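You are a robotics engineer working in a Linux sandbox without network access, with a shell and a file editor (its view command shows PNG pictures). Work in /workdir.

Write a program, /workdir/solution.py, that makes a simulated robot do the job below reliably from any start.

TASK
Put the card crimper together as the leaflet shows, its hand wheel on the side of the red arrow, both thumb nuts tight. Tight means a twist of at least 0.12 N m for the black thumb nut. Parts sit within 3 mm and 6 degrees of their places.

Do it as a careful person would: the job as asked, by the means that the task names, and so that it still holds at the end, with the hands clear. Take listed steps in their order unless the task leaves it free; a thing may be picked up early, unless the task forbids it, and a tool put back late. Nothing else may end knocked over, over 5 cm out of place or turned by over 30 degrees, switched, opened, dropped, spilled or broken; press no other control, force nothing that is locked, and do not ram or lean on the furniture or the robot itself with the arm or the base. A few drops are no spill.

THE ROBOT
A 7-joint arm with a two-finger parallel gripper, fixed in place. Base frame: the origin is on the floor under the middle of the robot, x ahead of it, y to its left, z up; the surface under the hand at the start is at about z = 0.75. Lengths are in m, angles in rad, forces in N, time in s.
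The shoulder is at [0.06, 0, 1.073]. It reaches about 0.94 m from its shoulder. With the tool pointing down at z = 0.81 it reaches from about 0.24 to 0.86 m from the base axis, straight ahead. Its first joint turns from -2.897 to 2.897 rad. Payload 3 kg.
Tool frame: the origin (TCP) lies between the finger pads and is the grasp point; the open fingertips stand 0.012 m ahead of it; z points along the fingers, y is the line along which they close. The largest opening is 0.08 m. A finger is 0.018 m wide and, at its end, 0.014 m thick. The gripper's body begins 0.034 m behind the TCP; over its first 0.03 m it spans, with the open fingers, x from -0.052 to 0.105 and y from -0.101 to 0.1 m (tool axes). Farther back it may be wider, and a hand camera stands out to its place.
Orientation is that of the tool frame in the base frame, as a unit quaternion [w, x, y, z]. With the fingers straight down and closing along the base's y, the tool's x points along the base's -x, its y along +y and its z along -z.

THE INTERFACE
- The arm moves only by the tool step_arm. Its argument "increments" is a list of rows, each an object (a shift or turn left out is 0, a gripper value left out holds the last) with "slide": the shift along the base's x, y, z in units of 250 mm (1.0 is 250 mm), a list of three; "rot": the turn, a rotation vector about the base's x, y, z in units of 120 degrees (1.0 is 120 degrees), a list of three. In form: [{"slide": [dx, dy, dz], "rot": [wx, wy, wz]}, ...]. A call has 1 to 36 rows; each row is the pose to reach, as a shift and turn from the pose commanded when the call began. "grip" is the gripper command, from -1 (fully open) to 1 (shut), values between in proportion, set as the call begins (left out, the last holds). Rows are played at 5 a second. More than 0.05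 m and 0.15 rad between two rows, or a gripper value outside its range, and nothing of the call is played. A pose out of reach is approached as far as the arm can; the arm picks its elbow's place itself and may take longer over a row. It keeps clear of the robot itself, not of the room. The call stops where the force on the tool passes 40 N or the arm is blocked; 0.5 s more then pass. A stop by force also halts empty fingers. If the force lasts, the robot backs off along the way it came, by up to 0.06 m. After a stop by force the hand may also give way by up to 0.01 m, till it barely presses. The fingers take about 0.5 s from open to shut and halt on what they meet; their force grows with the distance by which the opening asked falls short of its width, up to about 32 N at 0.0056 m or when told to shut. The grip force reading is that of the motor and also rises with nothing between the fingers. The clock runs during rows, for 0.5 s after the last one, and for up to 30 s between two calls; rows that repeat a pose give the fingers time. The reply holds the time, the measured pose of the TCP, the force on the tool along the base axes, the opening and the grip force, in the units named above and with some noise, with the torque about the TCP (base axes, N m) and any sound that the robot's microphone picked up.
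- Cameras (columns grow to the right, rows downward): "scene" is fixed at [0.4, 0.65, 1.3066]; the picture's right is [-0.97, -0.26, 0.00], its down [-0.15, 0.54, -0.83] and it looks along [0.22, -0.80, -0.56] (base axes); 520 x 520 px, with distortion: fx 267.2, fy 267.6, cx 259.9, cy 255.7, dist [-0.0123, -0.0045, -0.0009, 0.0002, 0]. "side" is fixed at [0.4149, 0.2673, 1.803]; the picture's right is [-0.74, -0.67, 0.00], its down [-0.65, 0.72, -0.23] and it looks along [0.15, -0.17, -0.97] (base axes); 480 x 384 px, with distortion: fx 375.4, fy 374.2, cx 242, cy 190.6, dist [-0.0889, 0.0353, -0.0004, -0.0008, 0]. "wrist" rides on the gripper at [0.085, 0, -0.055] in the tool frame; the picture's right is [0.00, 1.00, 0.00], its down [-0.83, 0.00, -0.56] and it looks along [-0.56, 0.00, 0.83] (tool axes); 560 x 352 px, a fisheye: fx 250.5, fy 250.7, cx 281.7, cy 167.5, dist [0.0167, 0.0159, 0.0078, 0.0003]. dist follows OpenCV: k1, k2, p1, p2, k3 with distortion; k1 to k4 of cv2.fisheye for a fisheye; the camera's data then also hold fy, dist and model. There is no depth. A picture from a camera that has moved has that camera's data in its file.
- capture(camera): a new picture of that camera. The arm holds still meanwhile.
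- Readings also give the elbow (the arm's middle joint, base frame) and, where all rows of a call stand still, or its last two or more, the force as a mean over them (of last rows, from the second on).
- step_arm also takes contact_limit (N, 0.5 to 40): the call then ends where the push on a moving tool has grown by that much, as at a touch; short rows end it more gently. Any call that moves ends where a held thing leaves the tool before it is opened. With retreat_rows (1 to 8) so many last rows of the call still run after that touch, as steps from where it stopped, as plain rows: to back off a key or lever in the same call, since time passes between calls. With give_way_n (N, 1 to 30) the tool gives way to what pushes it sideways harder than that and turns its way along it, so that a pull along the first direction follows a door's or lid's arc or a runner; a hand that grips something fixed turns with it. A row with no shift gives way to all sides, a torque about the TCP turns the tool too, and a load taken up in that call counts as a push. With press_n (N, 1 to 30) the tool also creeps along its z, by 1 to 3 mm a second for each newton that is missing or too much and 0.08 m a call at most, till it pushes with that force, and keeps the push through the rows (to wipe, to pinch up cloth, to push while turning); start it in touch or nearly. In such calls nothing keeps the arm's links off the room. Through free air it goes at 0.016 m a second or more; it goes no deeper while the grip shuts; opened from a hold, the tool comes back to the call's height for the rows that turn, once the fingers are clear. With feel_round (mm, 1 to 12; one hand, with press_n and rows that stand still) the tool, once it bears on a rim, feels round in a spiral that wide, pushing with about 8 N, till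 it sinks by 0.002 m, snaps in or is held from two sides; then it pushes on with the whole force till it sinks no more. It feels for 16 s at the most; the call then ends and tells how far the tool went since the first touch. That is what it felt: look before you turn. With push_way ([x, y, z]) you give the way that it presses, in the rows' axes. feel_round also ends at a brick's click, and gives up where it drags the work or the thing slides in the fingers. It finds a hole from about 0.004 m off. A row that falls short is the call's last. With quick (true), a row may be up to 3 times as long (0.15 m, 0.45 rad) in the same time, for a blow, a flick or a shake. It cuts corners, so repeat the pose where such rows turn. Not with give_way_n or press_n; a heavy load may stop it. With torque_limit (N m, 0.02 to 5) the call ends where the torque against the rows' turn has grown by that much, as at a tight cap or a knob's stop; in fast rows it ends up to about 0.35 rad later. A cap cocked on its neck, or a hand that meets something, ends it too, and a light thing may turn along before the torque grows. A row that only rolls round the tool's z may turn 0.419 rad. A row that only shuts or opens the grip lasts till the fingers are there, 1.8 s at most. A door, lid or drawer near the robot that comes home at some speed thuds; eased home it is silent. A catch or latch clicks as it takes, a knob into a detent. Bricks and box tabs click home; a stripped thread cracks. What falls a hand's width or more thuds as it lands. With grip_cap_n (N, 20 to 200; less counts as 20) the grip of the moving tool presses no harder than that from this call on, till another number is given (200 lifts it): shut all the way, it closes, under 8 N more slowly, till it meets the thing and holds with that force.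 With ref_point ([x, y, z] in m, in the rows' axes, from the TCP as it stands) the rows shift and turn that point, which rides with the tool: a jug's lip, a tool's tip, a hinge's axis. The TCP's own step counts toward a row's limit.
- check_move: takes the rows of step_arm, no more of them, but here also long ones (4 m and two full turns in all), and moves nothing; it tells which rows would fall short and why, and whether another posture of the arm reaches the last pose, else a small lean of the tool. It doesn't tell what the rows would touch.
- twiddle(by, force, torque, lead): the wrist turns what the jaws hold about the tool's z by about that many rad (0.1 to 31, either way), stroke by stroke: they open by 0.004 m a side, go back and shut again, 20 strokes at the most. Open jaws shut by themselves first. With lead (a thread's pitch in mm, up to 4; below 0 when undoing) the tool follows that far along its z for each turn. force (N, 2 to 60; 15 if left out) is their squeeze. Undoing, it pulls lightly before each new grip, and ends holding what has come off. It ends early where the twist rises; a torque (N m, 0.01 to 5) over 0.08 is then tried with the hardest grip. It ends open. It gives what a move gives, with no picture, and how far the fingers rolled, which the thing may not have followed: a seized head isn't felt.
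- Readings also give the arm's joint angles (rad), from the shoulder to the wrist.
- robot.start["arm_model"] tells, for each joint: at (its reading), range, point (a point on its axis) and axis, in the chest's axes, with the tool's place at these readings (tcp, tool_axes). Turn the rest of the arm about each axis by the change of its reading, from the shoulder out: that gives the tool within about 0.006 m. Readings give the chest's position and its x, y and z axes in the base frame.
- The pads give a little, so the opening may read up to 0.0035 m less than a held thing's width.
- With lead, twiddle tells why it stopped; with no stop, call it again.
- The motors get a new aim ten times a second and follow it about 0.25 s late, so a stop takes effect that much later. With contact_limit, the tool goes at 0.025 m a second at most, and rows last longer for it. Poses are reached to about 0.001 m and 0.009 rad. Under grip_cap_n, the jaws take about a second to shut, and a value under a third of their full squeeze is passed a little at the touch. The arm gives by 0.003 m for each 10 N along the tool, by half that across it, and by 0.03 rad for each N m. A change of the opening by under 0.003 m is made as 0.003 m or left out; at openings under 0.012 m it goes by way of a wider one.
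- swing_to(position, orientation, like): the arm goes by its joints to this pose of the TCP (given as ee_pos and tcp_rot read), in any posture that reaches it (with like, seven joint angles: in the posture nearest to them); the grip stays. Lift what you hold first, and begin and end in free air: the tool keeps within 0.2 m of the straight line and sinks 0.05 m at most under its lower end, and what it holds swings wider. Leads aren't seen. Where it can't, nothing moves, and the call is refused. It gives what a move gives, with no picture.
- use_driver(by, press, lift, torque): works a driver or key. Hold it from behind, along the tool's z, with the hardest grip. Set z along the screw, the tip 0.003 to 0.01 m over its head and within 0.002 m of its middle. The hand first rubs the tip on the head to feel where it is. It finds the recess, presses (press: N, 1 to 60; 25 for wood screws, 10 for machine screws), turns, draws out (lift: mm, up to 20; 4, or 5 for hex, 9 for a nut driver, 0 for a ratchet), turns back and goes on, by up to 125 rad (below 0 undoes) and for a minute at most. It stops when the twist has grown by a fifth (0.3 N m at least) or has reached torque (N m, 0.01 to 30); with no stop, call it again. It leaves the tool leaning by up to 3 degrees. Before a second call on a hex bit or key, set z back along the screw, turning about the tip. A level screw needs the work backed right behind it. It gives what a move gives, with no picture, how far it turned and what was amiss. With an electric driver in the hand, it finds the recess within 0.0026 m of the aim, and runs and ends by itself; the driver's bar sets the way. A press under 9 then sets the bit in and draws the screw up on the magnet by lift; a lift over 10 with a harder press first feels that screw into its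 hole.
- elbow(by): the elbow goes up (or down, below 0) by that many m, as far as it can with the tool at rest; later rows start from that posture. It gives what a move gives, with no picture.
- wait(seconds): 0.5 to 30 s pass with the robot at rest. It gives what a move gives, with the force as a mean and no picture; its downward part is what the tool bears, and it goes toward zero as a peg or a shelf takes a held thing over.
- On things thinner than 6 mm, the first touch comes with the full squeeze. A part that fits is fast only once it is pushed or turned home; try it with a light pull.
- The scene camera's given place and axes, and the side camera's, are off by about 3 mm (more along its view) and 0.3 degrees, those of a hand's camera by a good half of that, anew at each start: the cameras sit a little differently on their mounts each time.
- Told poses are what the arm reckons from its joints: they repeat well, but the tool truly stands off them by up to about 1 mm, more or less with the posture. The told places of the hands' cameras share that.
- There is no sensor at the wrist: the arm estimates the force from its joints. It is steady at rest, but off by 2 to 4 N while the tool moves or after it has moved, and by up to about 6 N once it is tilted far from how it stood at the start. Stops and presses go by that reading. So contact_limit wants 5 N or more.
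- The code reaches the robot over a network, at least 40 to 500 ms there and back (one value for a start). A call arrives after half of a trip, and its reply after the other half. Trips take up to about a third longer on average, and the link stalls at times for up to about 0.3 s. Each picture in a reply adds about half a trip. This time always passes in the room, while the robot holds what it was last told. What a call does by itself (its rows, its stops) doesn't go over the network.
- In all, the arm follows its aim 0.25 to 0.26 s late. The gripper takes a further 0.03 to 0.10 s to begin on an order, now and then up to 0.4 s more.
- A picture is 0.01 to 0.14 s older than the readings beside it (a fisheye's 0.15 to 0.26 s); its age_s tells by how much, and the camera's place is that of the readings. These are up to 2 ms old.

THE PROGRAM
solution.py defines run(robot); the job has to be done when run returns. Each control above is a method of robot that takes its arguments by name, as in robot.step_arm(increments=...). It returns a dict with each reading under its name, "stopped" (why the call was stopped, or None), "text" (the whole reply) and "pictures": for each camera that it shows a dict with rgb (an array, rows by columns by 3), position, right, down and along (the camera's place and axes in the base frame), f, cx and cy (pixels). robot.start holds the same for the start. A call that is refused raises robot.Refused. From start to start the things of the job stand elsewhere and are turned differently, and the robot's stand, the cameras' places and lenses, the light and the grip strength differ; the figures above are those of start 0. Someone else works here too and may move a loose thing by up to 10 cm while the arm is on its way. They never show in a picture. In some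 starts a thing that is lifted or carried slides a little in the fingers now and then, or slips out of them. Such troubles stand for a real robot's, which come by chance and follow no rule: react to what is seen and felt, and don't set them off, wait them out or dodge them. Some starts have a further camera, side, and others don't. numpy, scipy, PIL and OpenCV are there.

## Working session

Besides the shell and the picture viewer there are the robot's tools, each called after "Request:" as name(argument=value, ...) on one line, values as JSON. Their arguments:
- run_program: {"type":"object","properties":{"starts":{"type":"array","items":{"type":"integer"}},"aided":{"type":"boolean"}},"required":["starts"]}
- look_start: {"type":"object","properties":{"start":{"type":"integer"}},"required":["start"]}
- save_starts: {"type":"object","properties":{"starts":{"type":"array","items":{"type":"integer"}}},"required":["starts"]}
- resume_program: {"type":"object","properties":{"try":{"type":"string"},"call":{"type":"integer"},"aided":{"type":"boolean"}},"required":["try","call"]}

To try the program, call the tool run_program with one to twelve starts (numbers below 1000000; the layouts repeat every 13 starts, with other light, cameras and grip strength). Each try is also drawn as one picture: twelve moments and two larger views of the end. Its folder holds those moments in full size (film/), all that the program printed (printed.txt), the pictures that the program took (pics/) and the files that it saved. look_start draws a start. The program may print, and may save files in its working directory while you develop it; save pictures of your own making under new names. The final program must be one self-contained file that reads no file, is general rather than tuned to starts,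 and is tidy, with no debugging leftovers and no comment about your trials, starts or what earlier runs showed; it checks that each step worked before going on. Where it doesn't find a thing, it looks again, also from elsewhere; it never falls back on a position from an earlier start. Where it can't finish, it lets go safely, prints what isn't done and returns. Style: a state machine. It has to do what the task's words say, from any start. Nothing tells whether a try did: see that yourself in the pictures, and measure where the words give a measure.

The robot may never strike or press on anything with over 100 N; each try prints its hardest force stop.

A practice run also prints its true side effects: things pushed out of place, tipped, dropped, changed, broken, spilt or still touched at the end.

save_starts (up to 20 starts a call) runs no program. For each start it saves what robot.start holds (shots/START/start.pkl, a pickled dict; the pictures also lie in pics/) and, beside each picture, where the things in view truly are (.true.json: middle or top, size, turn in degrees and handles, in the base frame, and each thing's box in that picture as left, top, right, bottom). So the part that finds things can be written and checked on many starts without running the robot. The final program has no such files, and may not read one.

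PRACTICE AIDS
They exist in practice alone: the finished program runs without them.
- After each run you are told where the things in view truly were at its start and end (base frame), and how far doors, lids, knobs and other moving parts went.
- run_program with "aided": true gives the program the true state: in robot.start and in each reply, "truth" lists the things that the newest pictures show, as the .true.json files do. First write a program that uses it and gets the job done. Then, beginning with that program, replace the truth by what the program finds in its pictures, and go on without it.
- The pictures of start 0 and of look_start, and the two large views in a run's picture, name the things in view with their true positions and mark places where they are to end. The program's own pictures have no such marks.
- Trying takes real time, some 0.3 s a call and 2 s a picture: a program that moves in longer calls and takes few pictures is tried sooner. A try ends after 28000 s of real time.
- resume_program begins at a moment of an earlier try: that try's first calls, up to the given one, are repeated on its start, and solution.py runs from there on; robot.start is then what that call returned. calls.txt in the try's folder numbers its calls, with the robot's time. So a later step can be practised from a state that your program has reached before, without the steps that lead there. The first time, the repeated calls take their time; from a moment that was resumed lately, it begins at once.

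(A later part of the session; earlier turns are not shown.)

View /workdir/v/a.png

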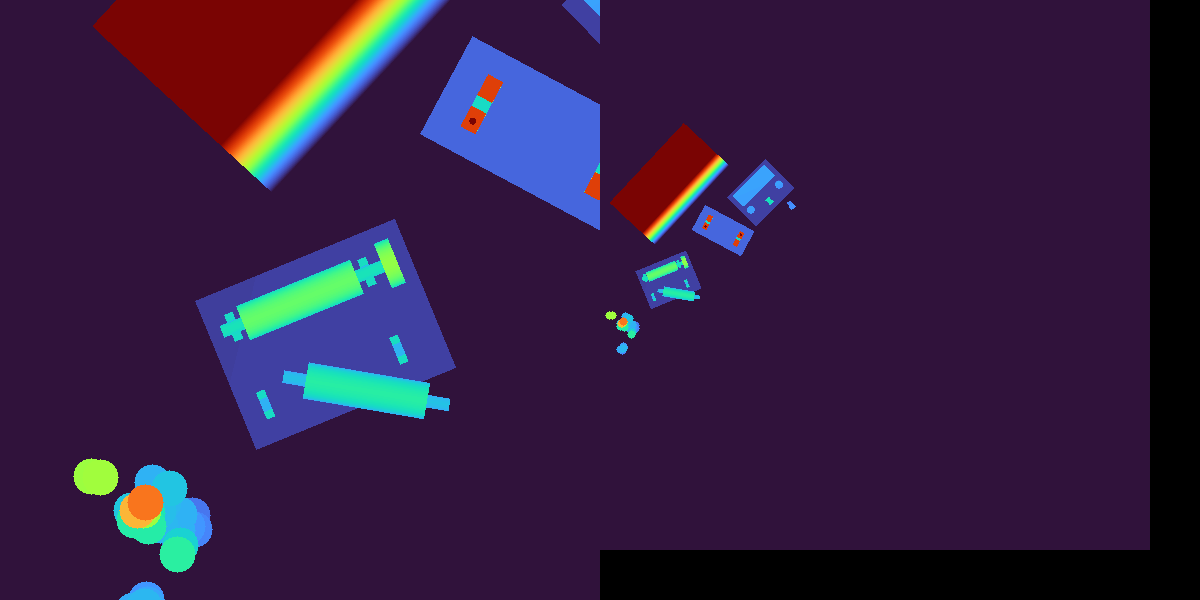

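```bash
cd /workdir && wc -l src/*.py && cat src/m0_geom.py src/m1_parts.py
```

```text
   49 src/dev_collect.py
   16 src/dev_collect2.py
   23 src/dev_log.py
   51 src/dev_run.py
  220 src/m0_geom.py
  114 src/m1_parts.py
  236 src/m2_vision.py
  178 src/m2b_find.py
  113 src/m2c_world.py
  176 src/m3_arm.py
  239 src/m4_plan.py
  385 src/m5_job.py
 1800 total
import copy
import functools
import heapq
import itertools

import cv2
import numpy as np
from scipy.spatial.transform import Rotation

# ----------------------------------------------------------------------------
# Poses and shapes
# ----------------------------------------------------------------------------

X, Y, Z = np.eye(3)
MM = 0.001
DEG = np.pi / 180
GRAZING = 0.25


def turn(vector):
    """The rotation matrix of a rotation vector."""
    return cv2.Rodrigues(np.asarray(vector, float))[0]


def turn_vector(matrix):
    return Rotation.from_matrix(matrix).as_rotvec()


def unit(v):
    return v / (np.linalg.norm(v, axis=-1, keepdims=True) + 1e-12)


def heading(v):
    return np.arctan2(v[1], v[0])


def spreads(*values):
    """Three lengths in mm and three angles in degrees, in m and rad."""
    return np.array(values) * np.repeat([MM, DEG], 3)


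def angle_between(a, b):
    return np.arccos(np.clip(unit(a) @ unit(b), -1, 1))


def shortest_turn(a, b):
    """The smallest rotation that takes direction a to direction b."""
    return turn(unit(np.cross(a, b)) * angle_between(a, b))


class Pose:
    """A place p and an orientation R. Pose @ Pose chains, Pose @ points maps."""

    def __init__(self, p=(0, 0, 0), R=np.eye(3)):
        self.p, self.R = np.array(p, float), np.array(R, float)

    def __matmul__(self, other):
        if isinstance(other, Pose):
            return Pose(self.R @ other.p + self.p, self.R @ other.R)
        return np.asarray(other) @ self.R.T + self.p

    @property
    def inv(self):
        return Pose(-self.p @ self.R, self.R.T)

    def shifted(self, shift):
        return Pose(self.p + shift, self.R)

    def twisted(self, twist):
        """Shifted by twist[:3] and turned about its own origin by twist[3:]."""
        return Pose(self.p + twist[:3], turn(twist[3:]) @ self.R)

    def twist_to(self, other):
        return np.r_[other.p - self.p, turn_vector(other.R @ self.R.T)]


class Solid:
    """A convex prism along one of the axes: a box, or a rod if it has a radius."""

    def __init__(self, lo, hi, stuff=None, bevel=0.0, rod_axis=None):
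        self.mid, self.half = (hi + lo) / 2 * MM, np.abs(hi - lo) / 2 * MM
        self.stuff, self.bevel, self.rod_axis = stuff, bevel * MM, rod_axis
        if rod_axis is not None:
            self.axis, self.u, self.v = np.roll(np.eye(3), -rod_axis, axis=0)
            self.radius, self.reach = self.half @ self.u, self.half @ self.axis

    def distance(self, points):
        """Signed distance of points from the surface."""
        d = points - self.mid
        if self.rod_axis is None:
            q = np.abs(d) - self.half
        else:
            q = np.stack([np.abs(d @ self.axis) - self.reach,
                          np.hypot(d @ self.u, d @ self.v) - self.radius], -1)
        return np.linalg.norm(np.maximum(q, 0), axis=-1) + np.minimum(q.max(-1), 0)

    def entry(self, eye, rays, grow=0.0):
        """How far along each unit ray from eye the solid begins (inf if it is missed)."""
        o = eye - self.mid
        rays = np.where(np.abs(rays) < 1e-9, 1e-9, rays)
        a, b = (-self.half - grow - o) / rays, (self.half + grow - o) / rays
        near, far = np.minimum(a, b).max(-1), np.maximum(a, b).min(-1)
        if self.rod_axis is not None:
            ou, ov, du, dv = o @ self.u, o @ self.v, rays @ self.u, rays @ self.v
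            qa, qb = du * du + dv * dv, ou * du + ov * dv
            disc = qb * qb - qa * (ou * ou + ov * ov - (self.radius + grow) ** 2)
            root = np.sqrt(np.maximum(disc, 0))
            near = np.maximum(near, (-qb - root) / qa)
            far = np.where(disc > 0, np.minimum(far, (-qb + root) / qa), -1)
        return np.where((near < far) & (far > 0), near, np.inf)

    def ring(self, count):
        a = np.arange(count)[:, None] * 2 * np.pi / count
        return np.cos(a) * self.u + np.sin(a) * self.v

    def edges(self, spacing):
        """Rows of point, tangent and the two face normals along the sharp edges."""
        rows = []
        if self.rod_axis is not None:
            for out in self.ring(max(12, int(round(2 * np.pi * self.radius / spacing)))):
                for side in (-1, 1):
                    point = self.mid + out * self.radius + side * self.reach * self.axis
                    rows.append((point, np.cross(self.axis, out), out, side * self.axis))
            return rows
        for k in range(3):
            along, u, v = np.roll(np.eye(3), -k, axis=0)
            for s in spread(self.half[k], spacing):
                for a, b in itertools.product((-1, 1), repeat=2):
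                    rows.append((self.mid + s * along + (a * u + b * v) * self.half,
                                 along, a * u, b * v))
        return rows

    def flanks(self, eye, spacing):
        """Points and tangents on the two lines that bound a rod as seen from eye."""
        o = eye - self.mid
        o = o - (o @ self.axis) * self.axis
        c = self.radius / (np.linalg.norm(o) + 1e-9)
        if c >= 1:
            return np.zeros((0, 3)), np.zeros((0, 3))
        across = np.sqrt(1 - c * c) * np.cross(self.axis, unit(o))
        line = self.mid + spread(self.reach, spacing)[:, None] * self.axis
        points = np.vstack([line + self.radius * (c * unit(o) + s * across) for s in (-1, 1)])
        return points, np.tile(self.axis, (len(points), 1))

    def skin(self, spacing):
        """Points all over the surface."""
        counts = np.maximum(2, np.ceil(2 * self.half / spacing).astype(int) + 1)
        grid = np.stack(np.meshgrid(*[np.linspace(-1, 1, n) for n in counts]), -1).reshape(-1, 3)
        grid = grid[np.abs(grid).max(1) > 0.999]
        if self.rod_axis is not None:
            a, b = grid @ self.u, grid @ self.v
            scale = np.maximum(np.abs(a), np.abs(b)) / (np.hypot(a, b) + 1e-9)
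            grid = grid * np.where(self.axis > 0, 1, scale[:, None])
        return self.mid + grid * self.half


def spread(half, spacing):
    """Evenly spread places between -half and half that keep off the ends."""
    count = max(1, int(round(2 * half / spacing)))
    return ((np.arange(count) + 0.5) / count * 2 - 1) * half


def box(xs, ys, zs, stuff=None, bevel=0.0):
    """A box from its spans in mm."""
    return Solid(*np.array([xs, ys, zs], float).T, stuff, bevel)


def rod(axis, span, radius, stuff=None, bevel=0.0, at=(0, 0, 0)):
    """A cylinder along an axis (0 to 2), in mm."""
    lo, hi = np.array(at, float) - radius, np.array(at, float) + radius
    lo[axis], hi[axis] = span
    return Solid(lo, hi, stuff, bevel, axis)


class Shape:
    """A rigid thing made of solids, with its bores given as rods."""

    def __init__(self, solids, spacing=3 * MM, bores=()):
        self.solids, self.spacing = solids, spacing
        self.skin = np.vstack([s.skin(2 * spacing) for s in solids])
        self.radius = np.linalg.norm(self.skin, axis=1).max()
        rows = [s.edges(spacing) for s in solids]
        bevels = np.concatenate([[s.bevel] * len(r) for s, r in zip(solids, rows)])
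        rows = np.vstack(rows)
        point, n1, n2 = rows[:, 0], 0.3 * MM * rows[:, 2], 0.3 * MM * rows[:, 3]
        a, b, c = (self.distance(point + d) < 0 for d in (n1 - n2, n2 - n1, n1 + n2))
        ridge, groove = ~a & ~b & ~c, (a != b) & c
        self.edges, self.bevels = rows[ridge | groove], (bevels * ridge)[ridge | groove]
        self.rims = np.array([row for s in bores for row in s.edges(spacing / 2)]).reshape(-1, 4, 3)

    def distance(self, points):
        return np.min([s.distance(points) for s in self.solids], axis=0)

    def cast(self, eye, rays, grow=0.0):
        """The distance along each ray to the shape, and the index of the solid met (or -1)."""
        entries = np.array([s.entry(eye, rays, grow) for s in self.solids])
        depth = entries.min(0)
        return depth, np.where(np.isfinite(depth), entries.argmin(0), -1)

    def outline(self, eye):
        """The lines that show from eye: points, tangents, how far the bevels
        move them, and which of them are the rims of bores. A face that is
        seen at a grazing angle mirrors what is behind it, so its far edge is left out."""
        facing = np.sum(unit(eye - self.edges[:, :1]) * self.edges[:, 2:], 2).max(1) > GRAZING
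        points, tangents, n1, n2 = self.edges[facing].transpose(1, 0, 2)
        sight = eye - points
        side = unit(np.cross(sight, tangents))
        side *= np.sign(np.sum(side * (n1 + n2), 1))[:, None]
        bounding = np.sum(sight * n1, 1) * np.sum(sight * n2, 1) < 0
        bulge = np.where(bounding[:, None], side, unit(n1 + n2))
        insets = (bulge - n1 - n2) * self.bevels[facing, None]
        flanks = [s.flanks(eye, self.spacing) for s in self.solids if s.rod_axis is not None]
        rims = self.rims[np.sum(unit(eye - self.rims[:, 0]) * self.rims[:, 3], 1) > 0.3]
        points = np.vstack([points] + [p for p, _ in flanks] + [rims[:, 0]])
        tangents = np.vstack([tangents] + [t for _, t in flanks] + [rims[:, 1]])
        insets = np.vstack([insets, np.zeros((len(points) - len(insets), 3))])
        is_rim = np.arange(len(points)) >= len(points) - len(rims)
        span = np.linalg.norm(points - eye, axis=1)
        shown = self.cast(eye, (points - eye) / span[:, None], -0.15 * MM)[0] > span
        return points[shown], tangents[shown], insets[shown], is_rim[shown]


# ----------------------------------------------------------------------------
# The things of the job and the hand (spans in mm, each in its own axes)
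# ----------------------------------------------------------------------------

TABLE_Z = 0.75
SIDES = (1, -1)
STUD_TOP = 140.6 * MM


def stud_place(side):
    return np.array([70, 19, 0]) * side * MM


def make_frame():
    """The origin is under the middle of the base; the red arrow is at the +x end."""
    solids = [box((-110, 110), (-55, 55), (0, 14.5), "green", 2.0)]
    for s in SIDES:
        xs = (62 * s, 78 * s)
        solids += [box(xs, (6.5 * k, 29 * k), (14.5, 102), "green", 0.3) for k in SIDES]
        solids += [box(xs, (-6.5, 6.5), (14.5, 37.6), "green"),
                   rod(2, (102, STUD_TOP / MM), 3, "steel", 1.2, stud_place(s) / MM)]
    return Shape(solids, 4 * MM)


def make_roller(with_wheel):
    solids = [rod(0, (-61, 61), 17.85, "steel"), rod(0, (-83.8, -61), 5.85, "steel", 0.8),
              rod(0, (61, 90 if with_wheel else 83.8), 5.85, "steel", 0.8)]
    return Shape(solids + [rod(0, (90, 104), 23.5, "red", 1.6)] * with_wheel)


FRAME = make_frame()
WHEEL_ROLLER, PLAIN_ROLLER = make_roller(True), make_roller(False)
BLOCK = Shape([box((-8.5, 8.5), (-6, 6), (-15, 15), "brass", 0.5)]
              + [box((8.5 * s, 11.5 * s), (-9.3, 9.3), (-1.8, 15), "brass", 0.5) for s in SIDES],
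              1.5 * MM)
BRIDGE = Shape([box((-88, 88), (-28, 28), (-5, 4.7), "green", 0.4)], 3 * MM,
               [rod(2, (-5, 4.7), 3.25, at=stud_place(s) / MM) for s in SIDES])
NUT = Shape([rod(2, (-3.5, 8.5), 13.55, "black"), rod(2, (-8.5, -3.5), 8, "black")], 1.5 * MM,
            [rod(2, (-8.5, 8.5), 2.8)])
BOARD = Shape([box((-107.5, 107.5), (-80, 80), (0, 8), "wood")], 6 * MM)
POSTS = Shape([box((x - 4, x + 4), (y + y0, y + y1), (8, top), "wood") for x in (-82, 62) for y in (-42, 42)
               for y0, y1, top in ((-14, -7, 38), (-7, 7, 29), (7, 14, 38))])
BATTENS = Shape([box((x - 5, x + 5), (10, 70), (8, 16), "wood") for x in (-45, 45)])
LEAFLET = Shape([box((-215, 215), (0, 312), (-100, 0))], 20 * MM)
LEAFLET_SLOPE = 60 * DEG

CAMERA_MOUNT = Pose((0.085, 0, -0.055),
                    np.array([[0, 1, 0], [-0.8266, 0, -0.5629], [-0.5629, 0, 0.8266]]).T)
HAND_BODY = [box((-23, 23), (-103, 103), (-50, -34)), box((-32, 32), (-104, 104), (-102, -46)),
             box((-52, -30), (-19, 19), (-82, -42)), box((30, 80), (-7, 7), (-95, -64)),
             box((72, 103), (-16, 16), (-87, -46)), box((100, 114), (-16, 16), (-82, -56)),
             box((-45, 45), (-95, 45), (-145, -100)), rod(2, (-260, -145), 48)]
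HAND_BODY_SKIN = np.vstack([s.skin(6 * MM) for s in HAND_BODY[:6]]
                           + [s.skin(14 * MM) for s in HAND_BODY[6:]])
FINGER = [((-9, 9), (0, 14), (-7, 12)), ((-10.5, 10.5), (8, 20), (-18, -6)),
          ((-10.5, 10.5), (11, 26), (-34, -13))]


def fingers(gap):
    return [box(xs, (np.array(ys) + gap / 2 / MM) * s, zs) for xs, ys, zs in FINGER for s in SIDES]


@functools.lru_cache(maxsize=None)
def finger_skin(gap):
    return np.vstack([s.skin(3 * MM) for s in fingers(gap)])


class Thing:
    """Something on the table: its kind, its shape and where it was last seen."""

    def __init__(self, kind, shape, pose):
        self.kind, self.shape, self.pose = kind, shape, pose


class Relief:
    """A height map of things over the table, to test what a move from above would touch."""

    def __init__(self, things, clutter, centre, half, cell):
        self.cell, self.corner = cell, np.array(centre[:2]) - half
        count = int(2 * half / cell)
        self.height = np.full((count, count), TABLE_Z, np.float32)
        self.widened = {}
        for point in clutter[np.argsort(clutter[:, 2])]:
            i, j = ((point[:2] - self.corner) / cell).astype(int).tolist()
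            cv2.circle(self.height, (j, i), int(18 * MM / cell), float(point[2]), -1)
        for thing in things:
            for solid in thing.shape.solids:
                cells = self.cells(thing.pose @ solid.skin(1.0 if solid.rod_axis is None else solid.radius / 2))
                (i0, j0), (i1, j1) = np.maximum(cells.min(0) - 1, 0), np.minimum(cells.max(0) + 2, count)
                ij = np.stack(np.mgrid[i0:i1, j0:j1], -1)
                eye = thing.pose.p + 50 * Z
                rays = unit(np.dstack([self.corner + (ij + 0.5) * cell,
                                       np.full(ij.shape[:2], thing.pose.p[2])]) - eye)
                depth = solid.entry(thing.pose.inv @ eye, rays @ thing.pose.R, cell / 2)
                patch = self.height[i0:i1, j0:j1]
                np.maximum(patch, eye[2] + depth * rays[..., 2] - cell / 2, out=patch)

    def cells(self, points):
        return np.clip((points[..., :2] - self.corner) / self.cell, 0, len(self.height) - 1).astype(int)

    def top(self, points, margin):
        """The greatest height within margin of each point."""
        reach = int(round(margin / self.cell))
        if reach not in self.widened:
            disc = cv2.getStructuringElement(cv2.MORPH_ELLIPSE, (2 * reach + 1,) * 2)
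            self.widened[reach] = cv2.dilate(self.height, disc)
        ij = self.cells(points)
        return self.widened[reach][ij[..., 0], ij[..., 1]]

    def headroom(self, points, margin):
        """How far the points can sink before one comes within margin of anything."""
        return np.min(points[..., 2] - self.top(points, margin)) - margin
```

```bash
cd /workdir && cat src/m3_arm.py src/m4_plan.py
```

```text
# ----------------------------------------------------------------------------
# The arm
# ----------------------------------------------------------------------------

DOWN = np.diag([-1.0, 1.0, -1.0])
WIDE_OPEN = 80 * MM


def tool_axes(yaw, pitch=0.0):
    """Fingers down, the camera looking toward yaw; a positive pitch raises the camera."""
    return turn(yaw * Z) @ turn(pitch * Y) @ DOWN


class Kinematics:
    """The arm's joints, for many postures at once."""

    def __init__(self, start):
        model = start["arm_model"]
        chest = Pose(start["chest position"], np.array(start["chest axes"]).T)
        self.zero, self.range = np.array(model["at"]), np.array(model["range"])
        self.points, self.axes = chest @ model["point"], np.array(model["axis"]) @ chest.R.T
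        self.tool = chest @ Pose(model["tcp"], np.array(model["tool_axes"]).T)
        self.shoulder = self.points[0]

    def forward(self, q):
        """The tool's places and orientations, and each joint's point and axis."""
        R, p = np.tile(np.eye(3), (len(q), 1, 1)), np.zeros((len(q), 3))
        points, axes = [], []
        for k, (point, axis) in enumerate(zip(self.points, self.axes)):
            points.append(R @ point + p)
            axes.append(R @ axis)
            R = R @ Rotation.from_rotvec(np.outer(q[:, k] - self.zero[k], unit(axis))).as_matrix()
            p = points[-1] - R @ point
        return R @ self.tool.p + p, R @ self.tool.R, np.stack(points, 1), np.stack(axes, 1)

    def solve(self, poses):
        """Elbow-up postures for tool poses, and the strain of each (inf if out of reach)."""
        p, R = np.array([t.p for t in poses]), np.array([t.R for t in poses])
        bearing = np.arctan2(p[:, 1] - self.shoulder[1], p[:, 0] - self.shoulder[0])
        yaw = np.arctan2(R[:, 1, 0] + R[:, 0, 1], R[:, 0, 0] - R[:, 1, 1]) + np.pi
        lo, hi = self.range.T
        middle = (lo[6] + hi[6]) / 2
        q = np.tile([0, 0.4, 0, 1.9, 0, 1.0, 0], (len(p), 1))
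        q[:, 0], q[:, 6] = bearing, (bearing - yaw - middle + np.pi) % (2 * np.pi) - np.pi + middle
        free = [0, 1, 3, 4, 5, 6]
        for _ in range(30):
            at, axes_at, points, axes = self.forward(q)
            spin = Rotation.from_matrix(R @ axes_at.transpose(0, 2, 1)).as_rotvec()
            miss = np.hstack([p - at, 0.2 * spin])
            J = np.concatenate([np.cross(axes, at[:, None] - points), 0.2 * axes], 2)[:, free]
            step = np.linalg.solve(J @ J.transpose(0, 2, 1) + 2e-4 * np.eye(6), J @ miss[..., None])
            q[:, free] += np.clip(step[..., 0], -0.4, 0.4)
            q = np.clip(q, lo + 0.1, hi - 0.1)
            q[:, 3] = np.maximum(q[:, 3], 0.62)
        slack = np.minimum(q - lo, hi - q)
        strain = (np.sum(np.maximum(0.6 - slack, 0) ** 2, 1) * 6 + 0.3 * q[:, 4] ** 2
                  + 4 * np.maximum(1.1 - q[:, 3], 0) ** 2)
        return q, np.where(np.linalg.norm(miss, axis=1) < 1.5 * MM, strain, np.inf)

    def skin(self, q):
        """Points on the underside of the forearm and the wrist."""
        points = self.forward(q[None])[2][0]
        line = np.vstack([np.linspace(points[3], points[4], 16), np.linspace(points[4], points[6], 5)])
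        around = unit(np.array([d for d in itertools.product((-1, 0, 1), (-1, 0, 1), (-1, 0)) if any(d)]))
        return (line[:, None] + 0.065 * around).reshape(-1, 3)


class Arm:
    """Moves by measured poses, and keeps the newest readings."""

    def __init__(self, robot):
        self.robot, self.reading, self.shut = robot, robot.start, False
        self.kinematics = Kinematics(robot.start)

    @property
    def pose(self):
        w, x, y, z = self.reading["tcp_rot"]
        return Pose(self.reading["ee_pos"], Rotation.from_quat([x, y, z, w]).as_matrix())

    @property
    def gap(self):
        return self.reading["finger_gap"]

    @property
    def joints(self):
        return np.array(self.reading["joint angles"])

    @property
    def force(self):
        return np.array(self.reading["wrist_force"])

    def call(self, control, **arguments):
        """Runs a control and returns why it stopped, if it did."""
        self.reading = getattr(self.robot, control)(**arguments)
        return self.reading["stopped"]

    def play(self, poses, **options):
        """Plays poses as rows, each taken as a shift and turn from the measured pose."""
        start = self.pose
        twists = [start.twist_to(pose) for pose in poses]
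        rows = [{"slide": (t[:3] / 0.25).tolist(), "rot": (t[3:] / (120 * DEG)).tolist()} for t in twists]
        return self.call("step_arm", increments=rows, **options)

    def line(self, target, stride=0.02, **options):
        """A straight move in rows of at most stride."""
        start = self.pose
        twist = start.twist_to(target)
        count = np.ceil(max(np.linalg.norm(twist[:3]) / stride, np.linalg.norm(twist[3:]) / 0.1, 1))
        shares = np.linspace(0, 1, int(min(count, 36)) + 1)[1:]
        return self.play([start.twisted(twist * s) for s in shares], **options)

    def follow(self, path, pace=1.0):
        """Follows a dense path with a soft start and end; a stop is a Trouble."""
        steps = [a.twist_to(b) for a, b in zip(path, path[1:])]
        effort = [max(np.linalg.norm(t[:3]) / 0.045, np.linalg.norm(t[3:]) / 0.13) / pace for t in steps]
        marks = np.r_[0, np.cumsum(effort)]
        ramp = np.arange(1, int(np.ceil(marks[-1])) + 4)
        speed = np.minimum(np.minimum(ramp, ramp[::-1]) / 3, 1)
        rows = []
        for mark in np.cumsum(speed) / speed.sum() * marks[-1]:
            k = min(np.searchsorted(marks, mark, "right"), len(steps)) - 1
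            rows.append(path[k].twisted(steps[k] * (mark - marks[k]) / (effort[k] + 1e-9)))
        while rows:
            turned = [np.linalg.norm(self.pose.twist_to(row)[3:]) > 2.8 for row in rows[:36]]
            count = turned.index(True) if any(turned) else len(turned)
            stopped = self.play(rows[:count])
            if stopped:
                raise Trouble(stopped)
            rows = rows[count:]
            if rows and np.linalg.norm(self.pose.twist_to(rows[0]) * [20, 20, 20, 7, 7, 7]) > 1:
                return self.follow([self.pose] + rows, pace)

    def grip(self, gap):
        """Opens or shuts the fingers to gap with the tool at rest."""
        self.shut = gap == 0
        return self.play([self.pose] * 3, grip=float(np.clip(1 - 2 * gap / WIDE_OPEN, -1, 1)))

    def rise(self, height):
        """Goes straight up to a height over the table, if the tool is under it."""
        lift = TABLE_Z + height - self.pose.p[2]
        if lift > 0:
            self.line(self.pose.shifted(lift * Z), 0.008)

    def route(self, target, relief, load=None):
        """A path to target that rises only as far as it must to pass over everything."""
        start = self.pose
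        (goal,), (strain,) = self.kinematics.solve([target])
        if not np.isfinite(strain):
            raise Trouble("the pose is out of reach")
        swing = np.abs(goal - self.joints).max()
        shares = np.linspace(0, 1, 3 + int(max(swing / 0.08, np.linalg.norm(target.p - start.p) / 0.012)))
        (begin,), _ = self.kinematics.solve([start])
        if abs(begin[6] - self.joints[6]) > 2.5:
            begin = self.joints
        turns = self.kinematics.forward(begin + shares[:, None] * (goal - begin))[1]
        misses = turn_vector(start.R @ turns[0].T), turn_vector(target.R @ turns[-1].T)
        turns = [turn((1 - s) * misses[0] + s * misses[1]) @ R for s, R in zip(shares, turns)]
        hub = self.kinematics.shoulder
        ends = np.array([[heading(t.p - hub), np.hypot(*(t.p - hub)[:2]), t.p[2]] for t in (start, target)])
        bearing, radius, height = (ends[0] + shares[:, None] * (ends[1] - ends[0])).T
        places = np.c_[hub[0] + radius * np.cos(bearing), hub[1] + radius * np.sin(bearing), height]
        skin = np.vstack([HAND_BODY_SKIN, finger_skin(round(self.gap, 3))] + ([] if load is None else [load]))
        needed = np.array([p[2] - relief.headroom(Pose(p, R) @ skin, 14 * MM) for p, R in zip(places, turns)])
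        top = int(np.argmax(needed))
        needed = np.r_[np.maximum.accumulate(needed[:top]), np.maximum.accumulate(needed[top:][::-1])[::-1]]
        travel = np.linalg.norm(np.diff(places[:, :2], axis=0), axis=1).sum() * shares
        ramps = np.max(needed[None] - np.maximum(np.abs(travel[:, None] - travel[None]) - 0.015, 0), axis=1)
        places[:, 2] = np.maximum(height, ramps)
        return [start] + [Pose(p, R) for p, R in zip(places, turns)] + [target]

    def tidy_elbow(self):
        """Brings a drifted elbow back up, where it leaves the arm most reach."""
        if abs(self.joints[2]) > 0.5:
            self.call("elbow", by=0.3)


# ----------------------------------------------------------------------------
# The steps of the leaflet, and how to hold each part
# ----------------------------------------------------------------------------

RELEASE = 9 * MM


class Grasp:
    """The tool's pose in a part's axes, the width between the pads, and how awkward it is."""

    def __init__(self, pose, width, cost):
        self.pose, self.width, self.cost = pose, width * MM, cost


def top_grasps(width, yaws, pitches, heights, rolls=(0,), shifts=(0,)):
    """Grasps from above; of each list, the first value is the best one."""
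    grasps = []
    for yaw, pitch, height, roll, shift in itertools.product(yaws, pitches, heights, rolls, shifts):
        lean = turn(roll * DEG * X)
        cost = (abs(pitch - pitches[0]) + abs(roll)) / 40 + abs(height - heights[0]) / 6 + abs(shift) / 15
        grasps.append(Grasp(Pose(lean @ (shift, 0, height) * MM, lean @ tool_axes(yaw * DEG, pitch * DEG)), width, cost))
    return grasps


def spins(axis, degrees):
    return [Pose(R=turn(axis * angle * DEG)) for angle in degrees]


class Step:
    """A part, its seat in the frame, how far above the seat it comes free,
    the turns that leave it the same, and the grasps with which it can be put in."""

    def __init__(self, name, kind, seat, rise, turns, grasps):
        self.name, self.kind, self.seat, self.rise = name, kind, Pose(seat), rise * MM
        self.turns, self.grasps = turns, grasps
        self.slack = (1.3 if kind is BLOCK_KIND else 2.5) * MM


def leaflet_steps():
    rolls = (0, -7, 7, -14, 14, -22, 22, -30, 30)
    by_body = top_grasps(36, (0, 180), (0, 12, 24, 36, -12), (3, 7), rolls, (0, -10, 10, -20, 20))
    by_flanges = top_grasps(23, (90, 270), (0, 10, 20, -10), (13, 15))
    across = top_grasps(56, (0, 180), (0, 12, 24, -12), (3, 6, 9), (0,), (0, -15, 15, -30, 30))
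    by_rim = top_grasps(27, range(0, 360, 15), (0,), (7, 9, 11))
    either_way = spins(Z, (0, 180))
    steps = [Step("the hand wheel roller", WHEEL_KIND, Z * 43.6 * MM, 76.4, spins(X, rolls), by_body),
             Step("the plain roller", PLAIN_KIND, Z * 79.8 * MM, 40.2,
                  [a @ b for a in either_way for b in spins(X, rolls)], by_body)]
    steps += [Step("a brass block", BLOCK_KIND, np.array([70 * s, 0, 101]) * MM, 16, either_way, by_flanges)
              for s in SIDES]
    steps += [Step("the bridge", BRIDGE_KIND, Z * 121 * MM, 25, either_way, across)]
    steps += [Step("a thumb nut", NUT_KIND, stud_place(s) + Z * 134.5 * MM, 15, spins(Z, range(0, 360, 30)), by_rim)
              for s in SIDES]
    return steps


def upright(thing):
    """Turns a round part about its own axis, which can't be seen, so that its top is up."""
    x, _, z = thing.pose.R.T
    if thing.kind in (WHEEL_KIND, PLAIN_KIND):
        y = unit(np.cross(Z, x))
        thing.pose = Pose(thing.pose.p, np.array([x, y, np.cross(x, y)]).T)
    elif thing.kind is NUT_KIND and abs(z[2]) < 0.999:
        x = unit(np.cross(Z, z))
        thing.pose = Pose(thing.pose.p, np.array([x, np.cross(z, x), z]).T)


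def misfit(part, seat):
    """The shift of a part from its seat, and its lean."""
    axes = (0,) if part.kind in (WHEEL_KIND, PLAIN_KIND) else (2,) if part.kind is NUT_KIND else (0, 2)
    return part.pose.p - seat.p, max(angle_between(part.pose.R[:, k], seat.R[:, k]) for k in axes)


def locate_over(step, seat, views, others):
    """The pose of a part that is on its seat or has stuck above it, and its merit."""
    shape = step.kind.shape
    heights = np.outer(np.arange(0, step.rise + 6 * MM, 2 * MM), Z)
    leans = [seat.twisted(np.r_[0, 0, 0, np.cross(Z, seat.R[:, 0]) * lean * DEG]) for lean in range(-24, 25, 6)]
    tries = [(max(scores), pose.shifted(heights[np.argmax(scores)])) for pose in leans
             for scores in [agreement(shape, pose, views, others, heights, 1 * MM)]]
    results = []
    for start, bonus in ((seat, 0.05), (max(tries, key=lambda t: t[0])[1], 0)):
        pose, found = fit(shape, start, views, others, spreads(3, 3, 3, 3, 3, 3))
        results.append((pose, merit(shape, pose, views, others, found) + bonus))
    print('   over', [round(r[1], 2) for r in results])
    return max(results, key=lambda result: result[1])


def righting_grasps(part):
    """Grasps about a level line through a fallen block or nut, at every slant."""
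    ways = [(X, 27, 2.5)] if part.kind is NUT_KIND else [(X, 23, 6.5), (Y, 18.6, 6.5)]
    grasps = []
    for (axis, width, middle), sign in itertools.product(ways, SIDES):
        y = part.pose.R @ axis * sign
        if abs(y[2]) < 0.4:
            x = unit(np.cross(y, -Z))
            for pitch, lift in itertools.product(range(-35, 56, 5), (3, 6, 9)):
                R = np.array([x, y, np.cross(x, y)]).T @ turn(pitch * DEG * Y)
                tool = Pose(part.pose @ (Z * middle * MM) + (lift - 3) * MM * Z - 3 * MM * R[:, 2], R)
                grasps.append(Grasp(part.pose.inv @ tool, width, (lift - 3) / 8 + abs(pitch) / 100))
    return grasps


class Planner:
    """Chooses tool poses that the arm reaches and at which the hand touches nothing."""

    PLAYS = np.array([16, 10, 6]) * MM

    def __init__(self, kinematics, world):
        self.kinematics, self.world = kinematics, world

    @staticmethod
    def crowding(tool, gaps, relief):
        """0 where the hand has room to spare, more where it is tight, inf where it would touch."""
        tips = tool @ np.vstack([finger_skin(round(gap, 3)) for gap in gaps])
        body = tool @ HAND_BODY_SKIN
        cost = 0.0
        for points, margins in ((tips, (3, 2, 1)), (body, (12, 5, 2))):
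            cost += next((c for c, m in zip((0, 0.4, 1.2), margins) if relief.headroom(points, m * MM) > 0), np.inf)
            if np.isinf(cost):
                break
        return cost

    def strains(self, tools, headway):
        """The arm's strain at each tool pose or so far above it, whichever is more."""
        return np.maximum(*(self.kinematics.solve([t.shifted(up * Z) for t in tools])[1] for up in (0, headway)))

    def picks(self, part, grasps):
        """Yields the grasps that can be taken: cost, grasp and opening, the best first."""
        tools = [part.pose @ grasp.pose for grasp in grasps]
        around, bare = self.world.relief(part.pose.p), self.world.relief(part.pose.p, part)
        costs = self.strains(tools, 0.05) + [grasp.cost for grasp in grasps]
        queue = sorted((cost, k, None) for k, cost in enumerate(costs) if np.isfinite(cost))
        while queue:
            cost, k, opening = heapq.heappop(queue)
            if opening:
                yield cost, grasps[k], opening
            elif np.isfinite(self.crowding(tools[k], [grasps[k].width], bare)):
                tight, opening = min((self.crowding(tools[k], [gap], around) + 0.3 * rank, gap)
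                                     for rank, gap in enumerate(grasps[k].width + self.PLAYS))
                if np.isfinite(tight):
                    heapq.heappush(queue, (cost + tight, k, opening))

    def best_move(self, picks, goals_for, relief, headway):
        """The best pick together with a goal for the part: (cost, grasp, opening, goal)."""
        best = (np.inf, None, None, None)
        for cost, grasp, opening in picks:
            if cost >= best[0]:
                break
            goals = [(c, goal) for c, goal in goals_for(grasp) if cost + c < best[0]]
            if not goals:
                continue
            tools = [goal @ grasp.pose for _, goal in goals]
            totals = cost + self.strains(tools, headway) + [c for c, _ in goals]
            for k in np.argsort(totals):
                if totals[k] >= best[0]:
                    break
                total = totals[k] + self.crowding(tools[k], [grasp.width, grasp.width + RELEASE], relief)
                if total < best[0]:
                    best = (total, grasp, opening, goals[k][1])
        return best

    def assembly(self, part, step):
        """How to take the part and put it on its seat in one go."""
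        seat = self.world.frame.pose @ step.seat

        def goals_for(grasp):
            goals = [seat @ spin for spin in step.turns]
            return [(abs((goal @ grasp.pose).R[2, 1]) * 4, goal) for goal in goals]

        return self.best_move(self.picks(part, step.grasps), goals_for,
                              self.world.relief(seat.p, part), step.rise + 0.04)

    def free_places(self, part, near):
        """Flat, roomy places on the table or a board, the best first."""
        world = self.world
        relief = world.relief(without=part)
        row = np.array([thing.pose.p for thing in [world.frame] + world.boards])
        places = np.vstack([lattice(0.02, 7, [0]) + centre for centre in row])
        places[:, 2] = relief.top(places, 0)
        ring = places[:, None] + 0.022 * np.array([spin.R[:, 0] for spin in spins(Z, range(0, 360, 30))])
        flat = np.all(np.abs(relief.top(ring, 0) - places[:, 2:]) < 1 * MM, 1) & (places[:, 2] < TABLE_Z + 0.01)
        flat &= (relief.top(places, 0.035) < places[:, 2] + 1 * MM) & (np.linalg.norm(places[:, :2], axis=1) > 0.42)
        flat &= np.min(np.linalg.norm(places[:, None] - row, axis=2), 1) < 0.15
        cost = np.linalg.norm(places - near, axis=1) * 3
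        cost += sum(np.minimum(relief.top(places, r) - places[:, 2], 0.04) * 12 for r in (0.06, 0.09, 0.12))
        chosen = []
        for k in np.argsort(np.where(flat, cost, np.inf))[:flat.sum()]:
            if len(chosen) < 3 and all(np.linalg.norm(places[k] - p) > 0.06 for p in chosen):
                chosen.append(places[k])
        return chosen

    def righting(self, part):
        """How to take a fallen or hemmed-in part and set it down better."""
        tilt = angle_between(part.pose.R[:, 2], Z)
        overturned = tilt > 120 * DEG
        ideal = tilt - overturned * 90 * DEG
        leans = (0, 8, 16, 24) if part.kind is NUT_KIND and not overturned else (0, 5, 10)
        picks = list(self.picks(part, righting_grasps(part)))
        moves = []
        for place in self.free_places(part, part.pose.p):

            def goals_for(grasp):
                hinge = (part.pose @ grasp.pose).R[:, 1]
                way = np.sign(np.cross(part.pose.R[:, 2], Z) @ hinge) or 1
                goals = []
                for angle, cost in [(ideal - lean * DEG, lean / 15) for lean in leans] + [(0, 6)]:
                    R = turn(hinge * way * angle) @ part.pose.R
                    R = shortest_turn(hinge, hinge * [1, 1, 0]) @ R
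                    lowest = (part.shape.skin @ R[2]).min()
                    goals += [(cost, Pose(place - lowest * Z, spin.R @ R)) for spin in spins(Z, range(0, 360, 30))]
                return [(c, g) for c, g in goals if (g @ grasp.pose).R[2, 2] < -0.5]

            moves.append(self.best_move(picks, goals_for, self.world.relief(place, part), 0.05))
        return min(moves, key=lambda move: move[0], default=(np.inf, None, None, None))

    def viewpoint(self, place, distance, yaw, pitch, relief, hiders=()):
        """A tool pose from which the camera looks at the place, as near the wish as may be."""
        bearing = heading(place - self.kinematics.shoulder)
        tools, costs = [], []
        for farther, aside, lower in itertools.product((0, 0.03, 0.06, 0.1), (0, 1, -1, 2, -2, 3, -3), (0, 1, -1, 2, -2, 3)):
            axes = tool_axes(bearing + (yaw + 15 * aside) * DEG, (pitch - 10 * lower) * DEG) @ CAMERA_MOUNT.R
            tools.append(Pose(place - (distance + farther) * axes[:, 2], axes) @ CAMERA_MOUNT.inv)
            costs.append(farther * 12 + abs(aside) * 0.4 + abs(lower) * 0.3)
        costs = costs + self.kinematics.solve(tools)[1]
        best = (np.inf, None)
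        for k in np.argsort(costs):
            if costs[k] >= best[0]:
                break
            if relief.headroom(tools[k] @ np.vstack([HAND_BODY_SKIN, finger_skin(WIDE_OPEN)]), 14 * MM) > 0:
                eye = tools[k] @ CAMERA_MOUNT.p
                sight = place + lattice(8 * MM, 1, [4 * MM]) - eye
                hidden = sum(np.mean(t.shape.cast(t.pose.inv @ eye, unit(sight) @ t.pose.R)[0]
                                     < np.linalg.norm(sight, axis=1)) for t in hiders)
                best = min(best, (costs[k] + 4 * hidden, tools[k]), key=lambda b: b[0])
        return best[1]
```

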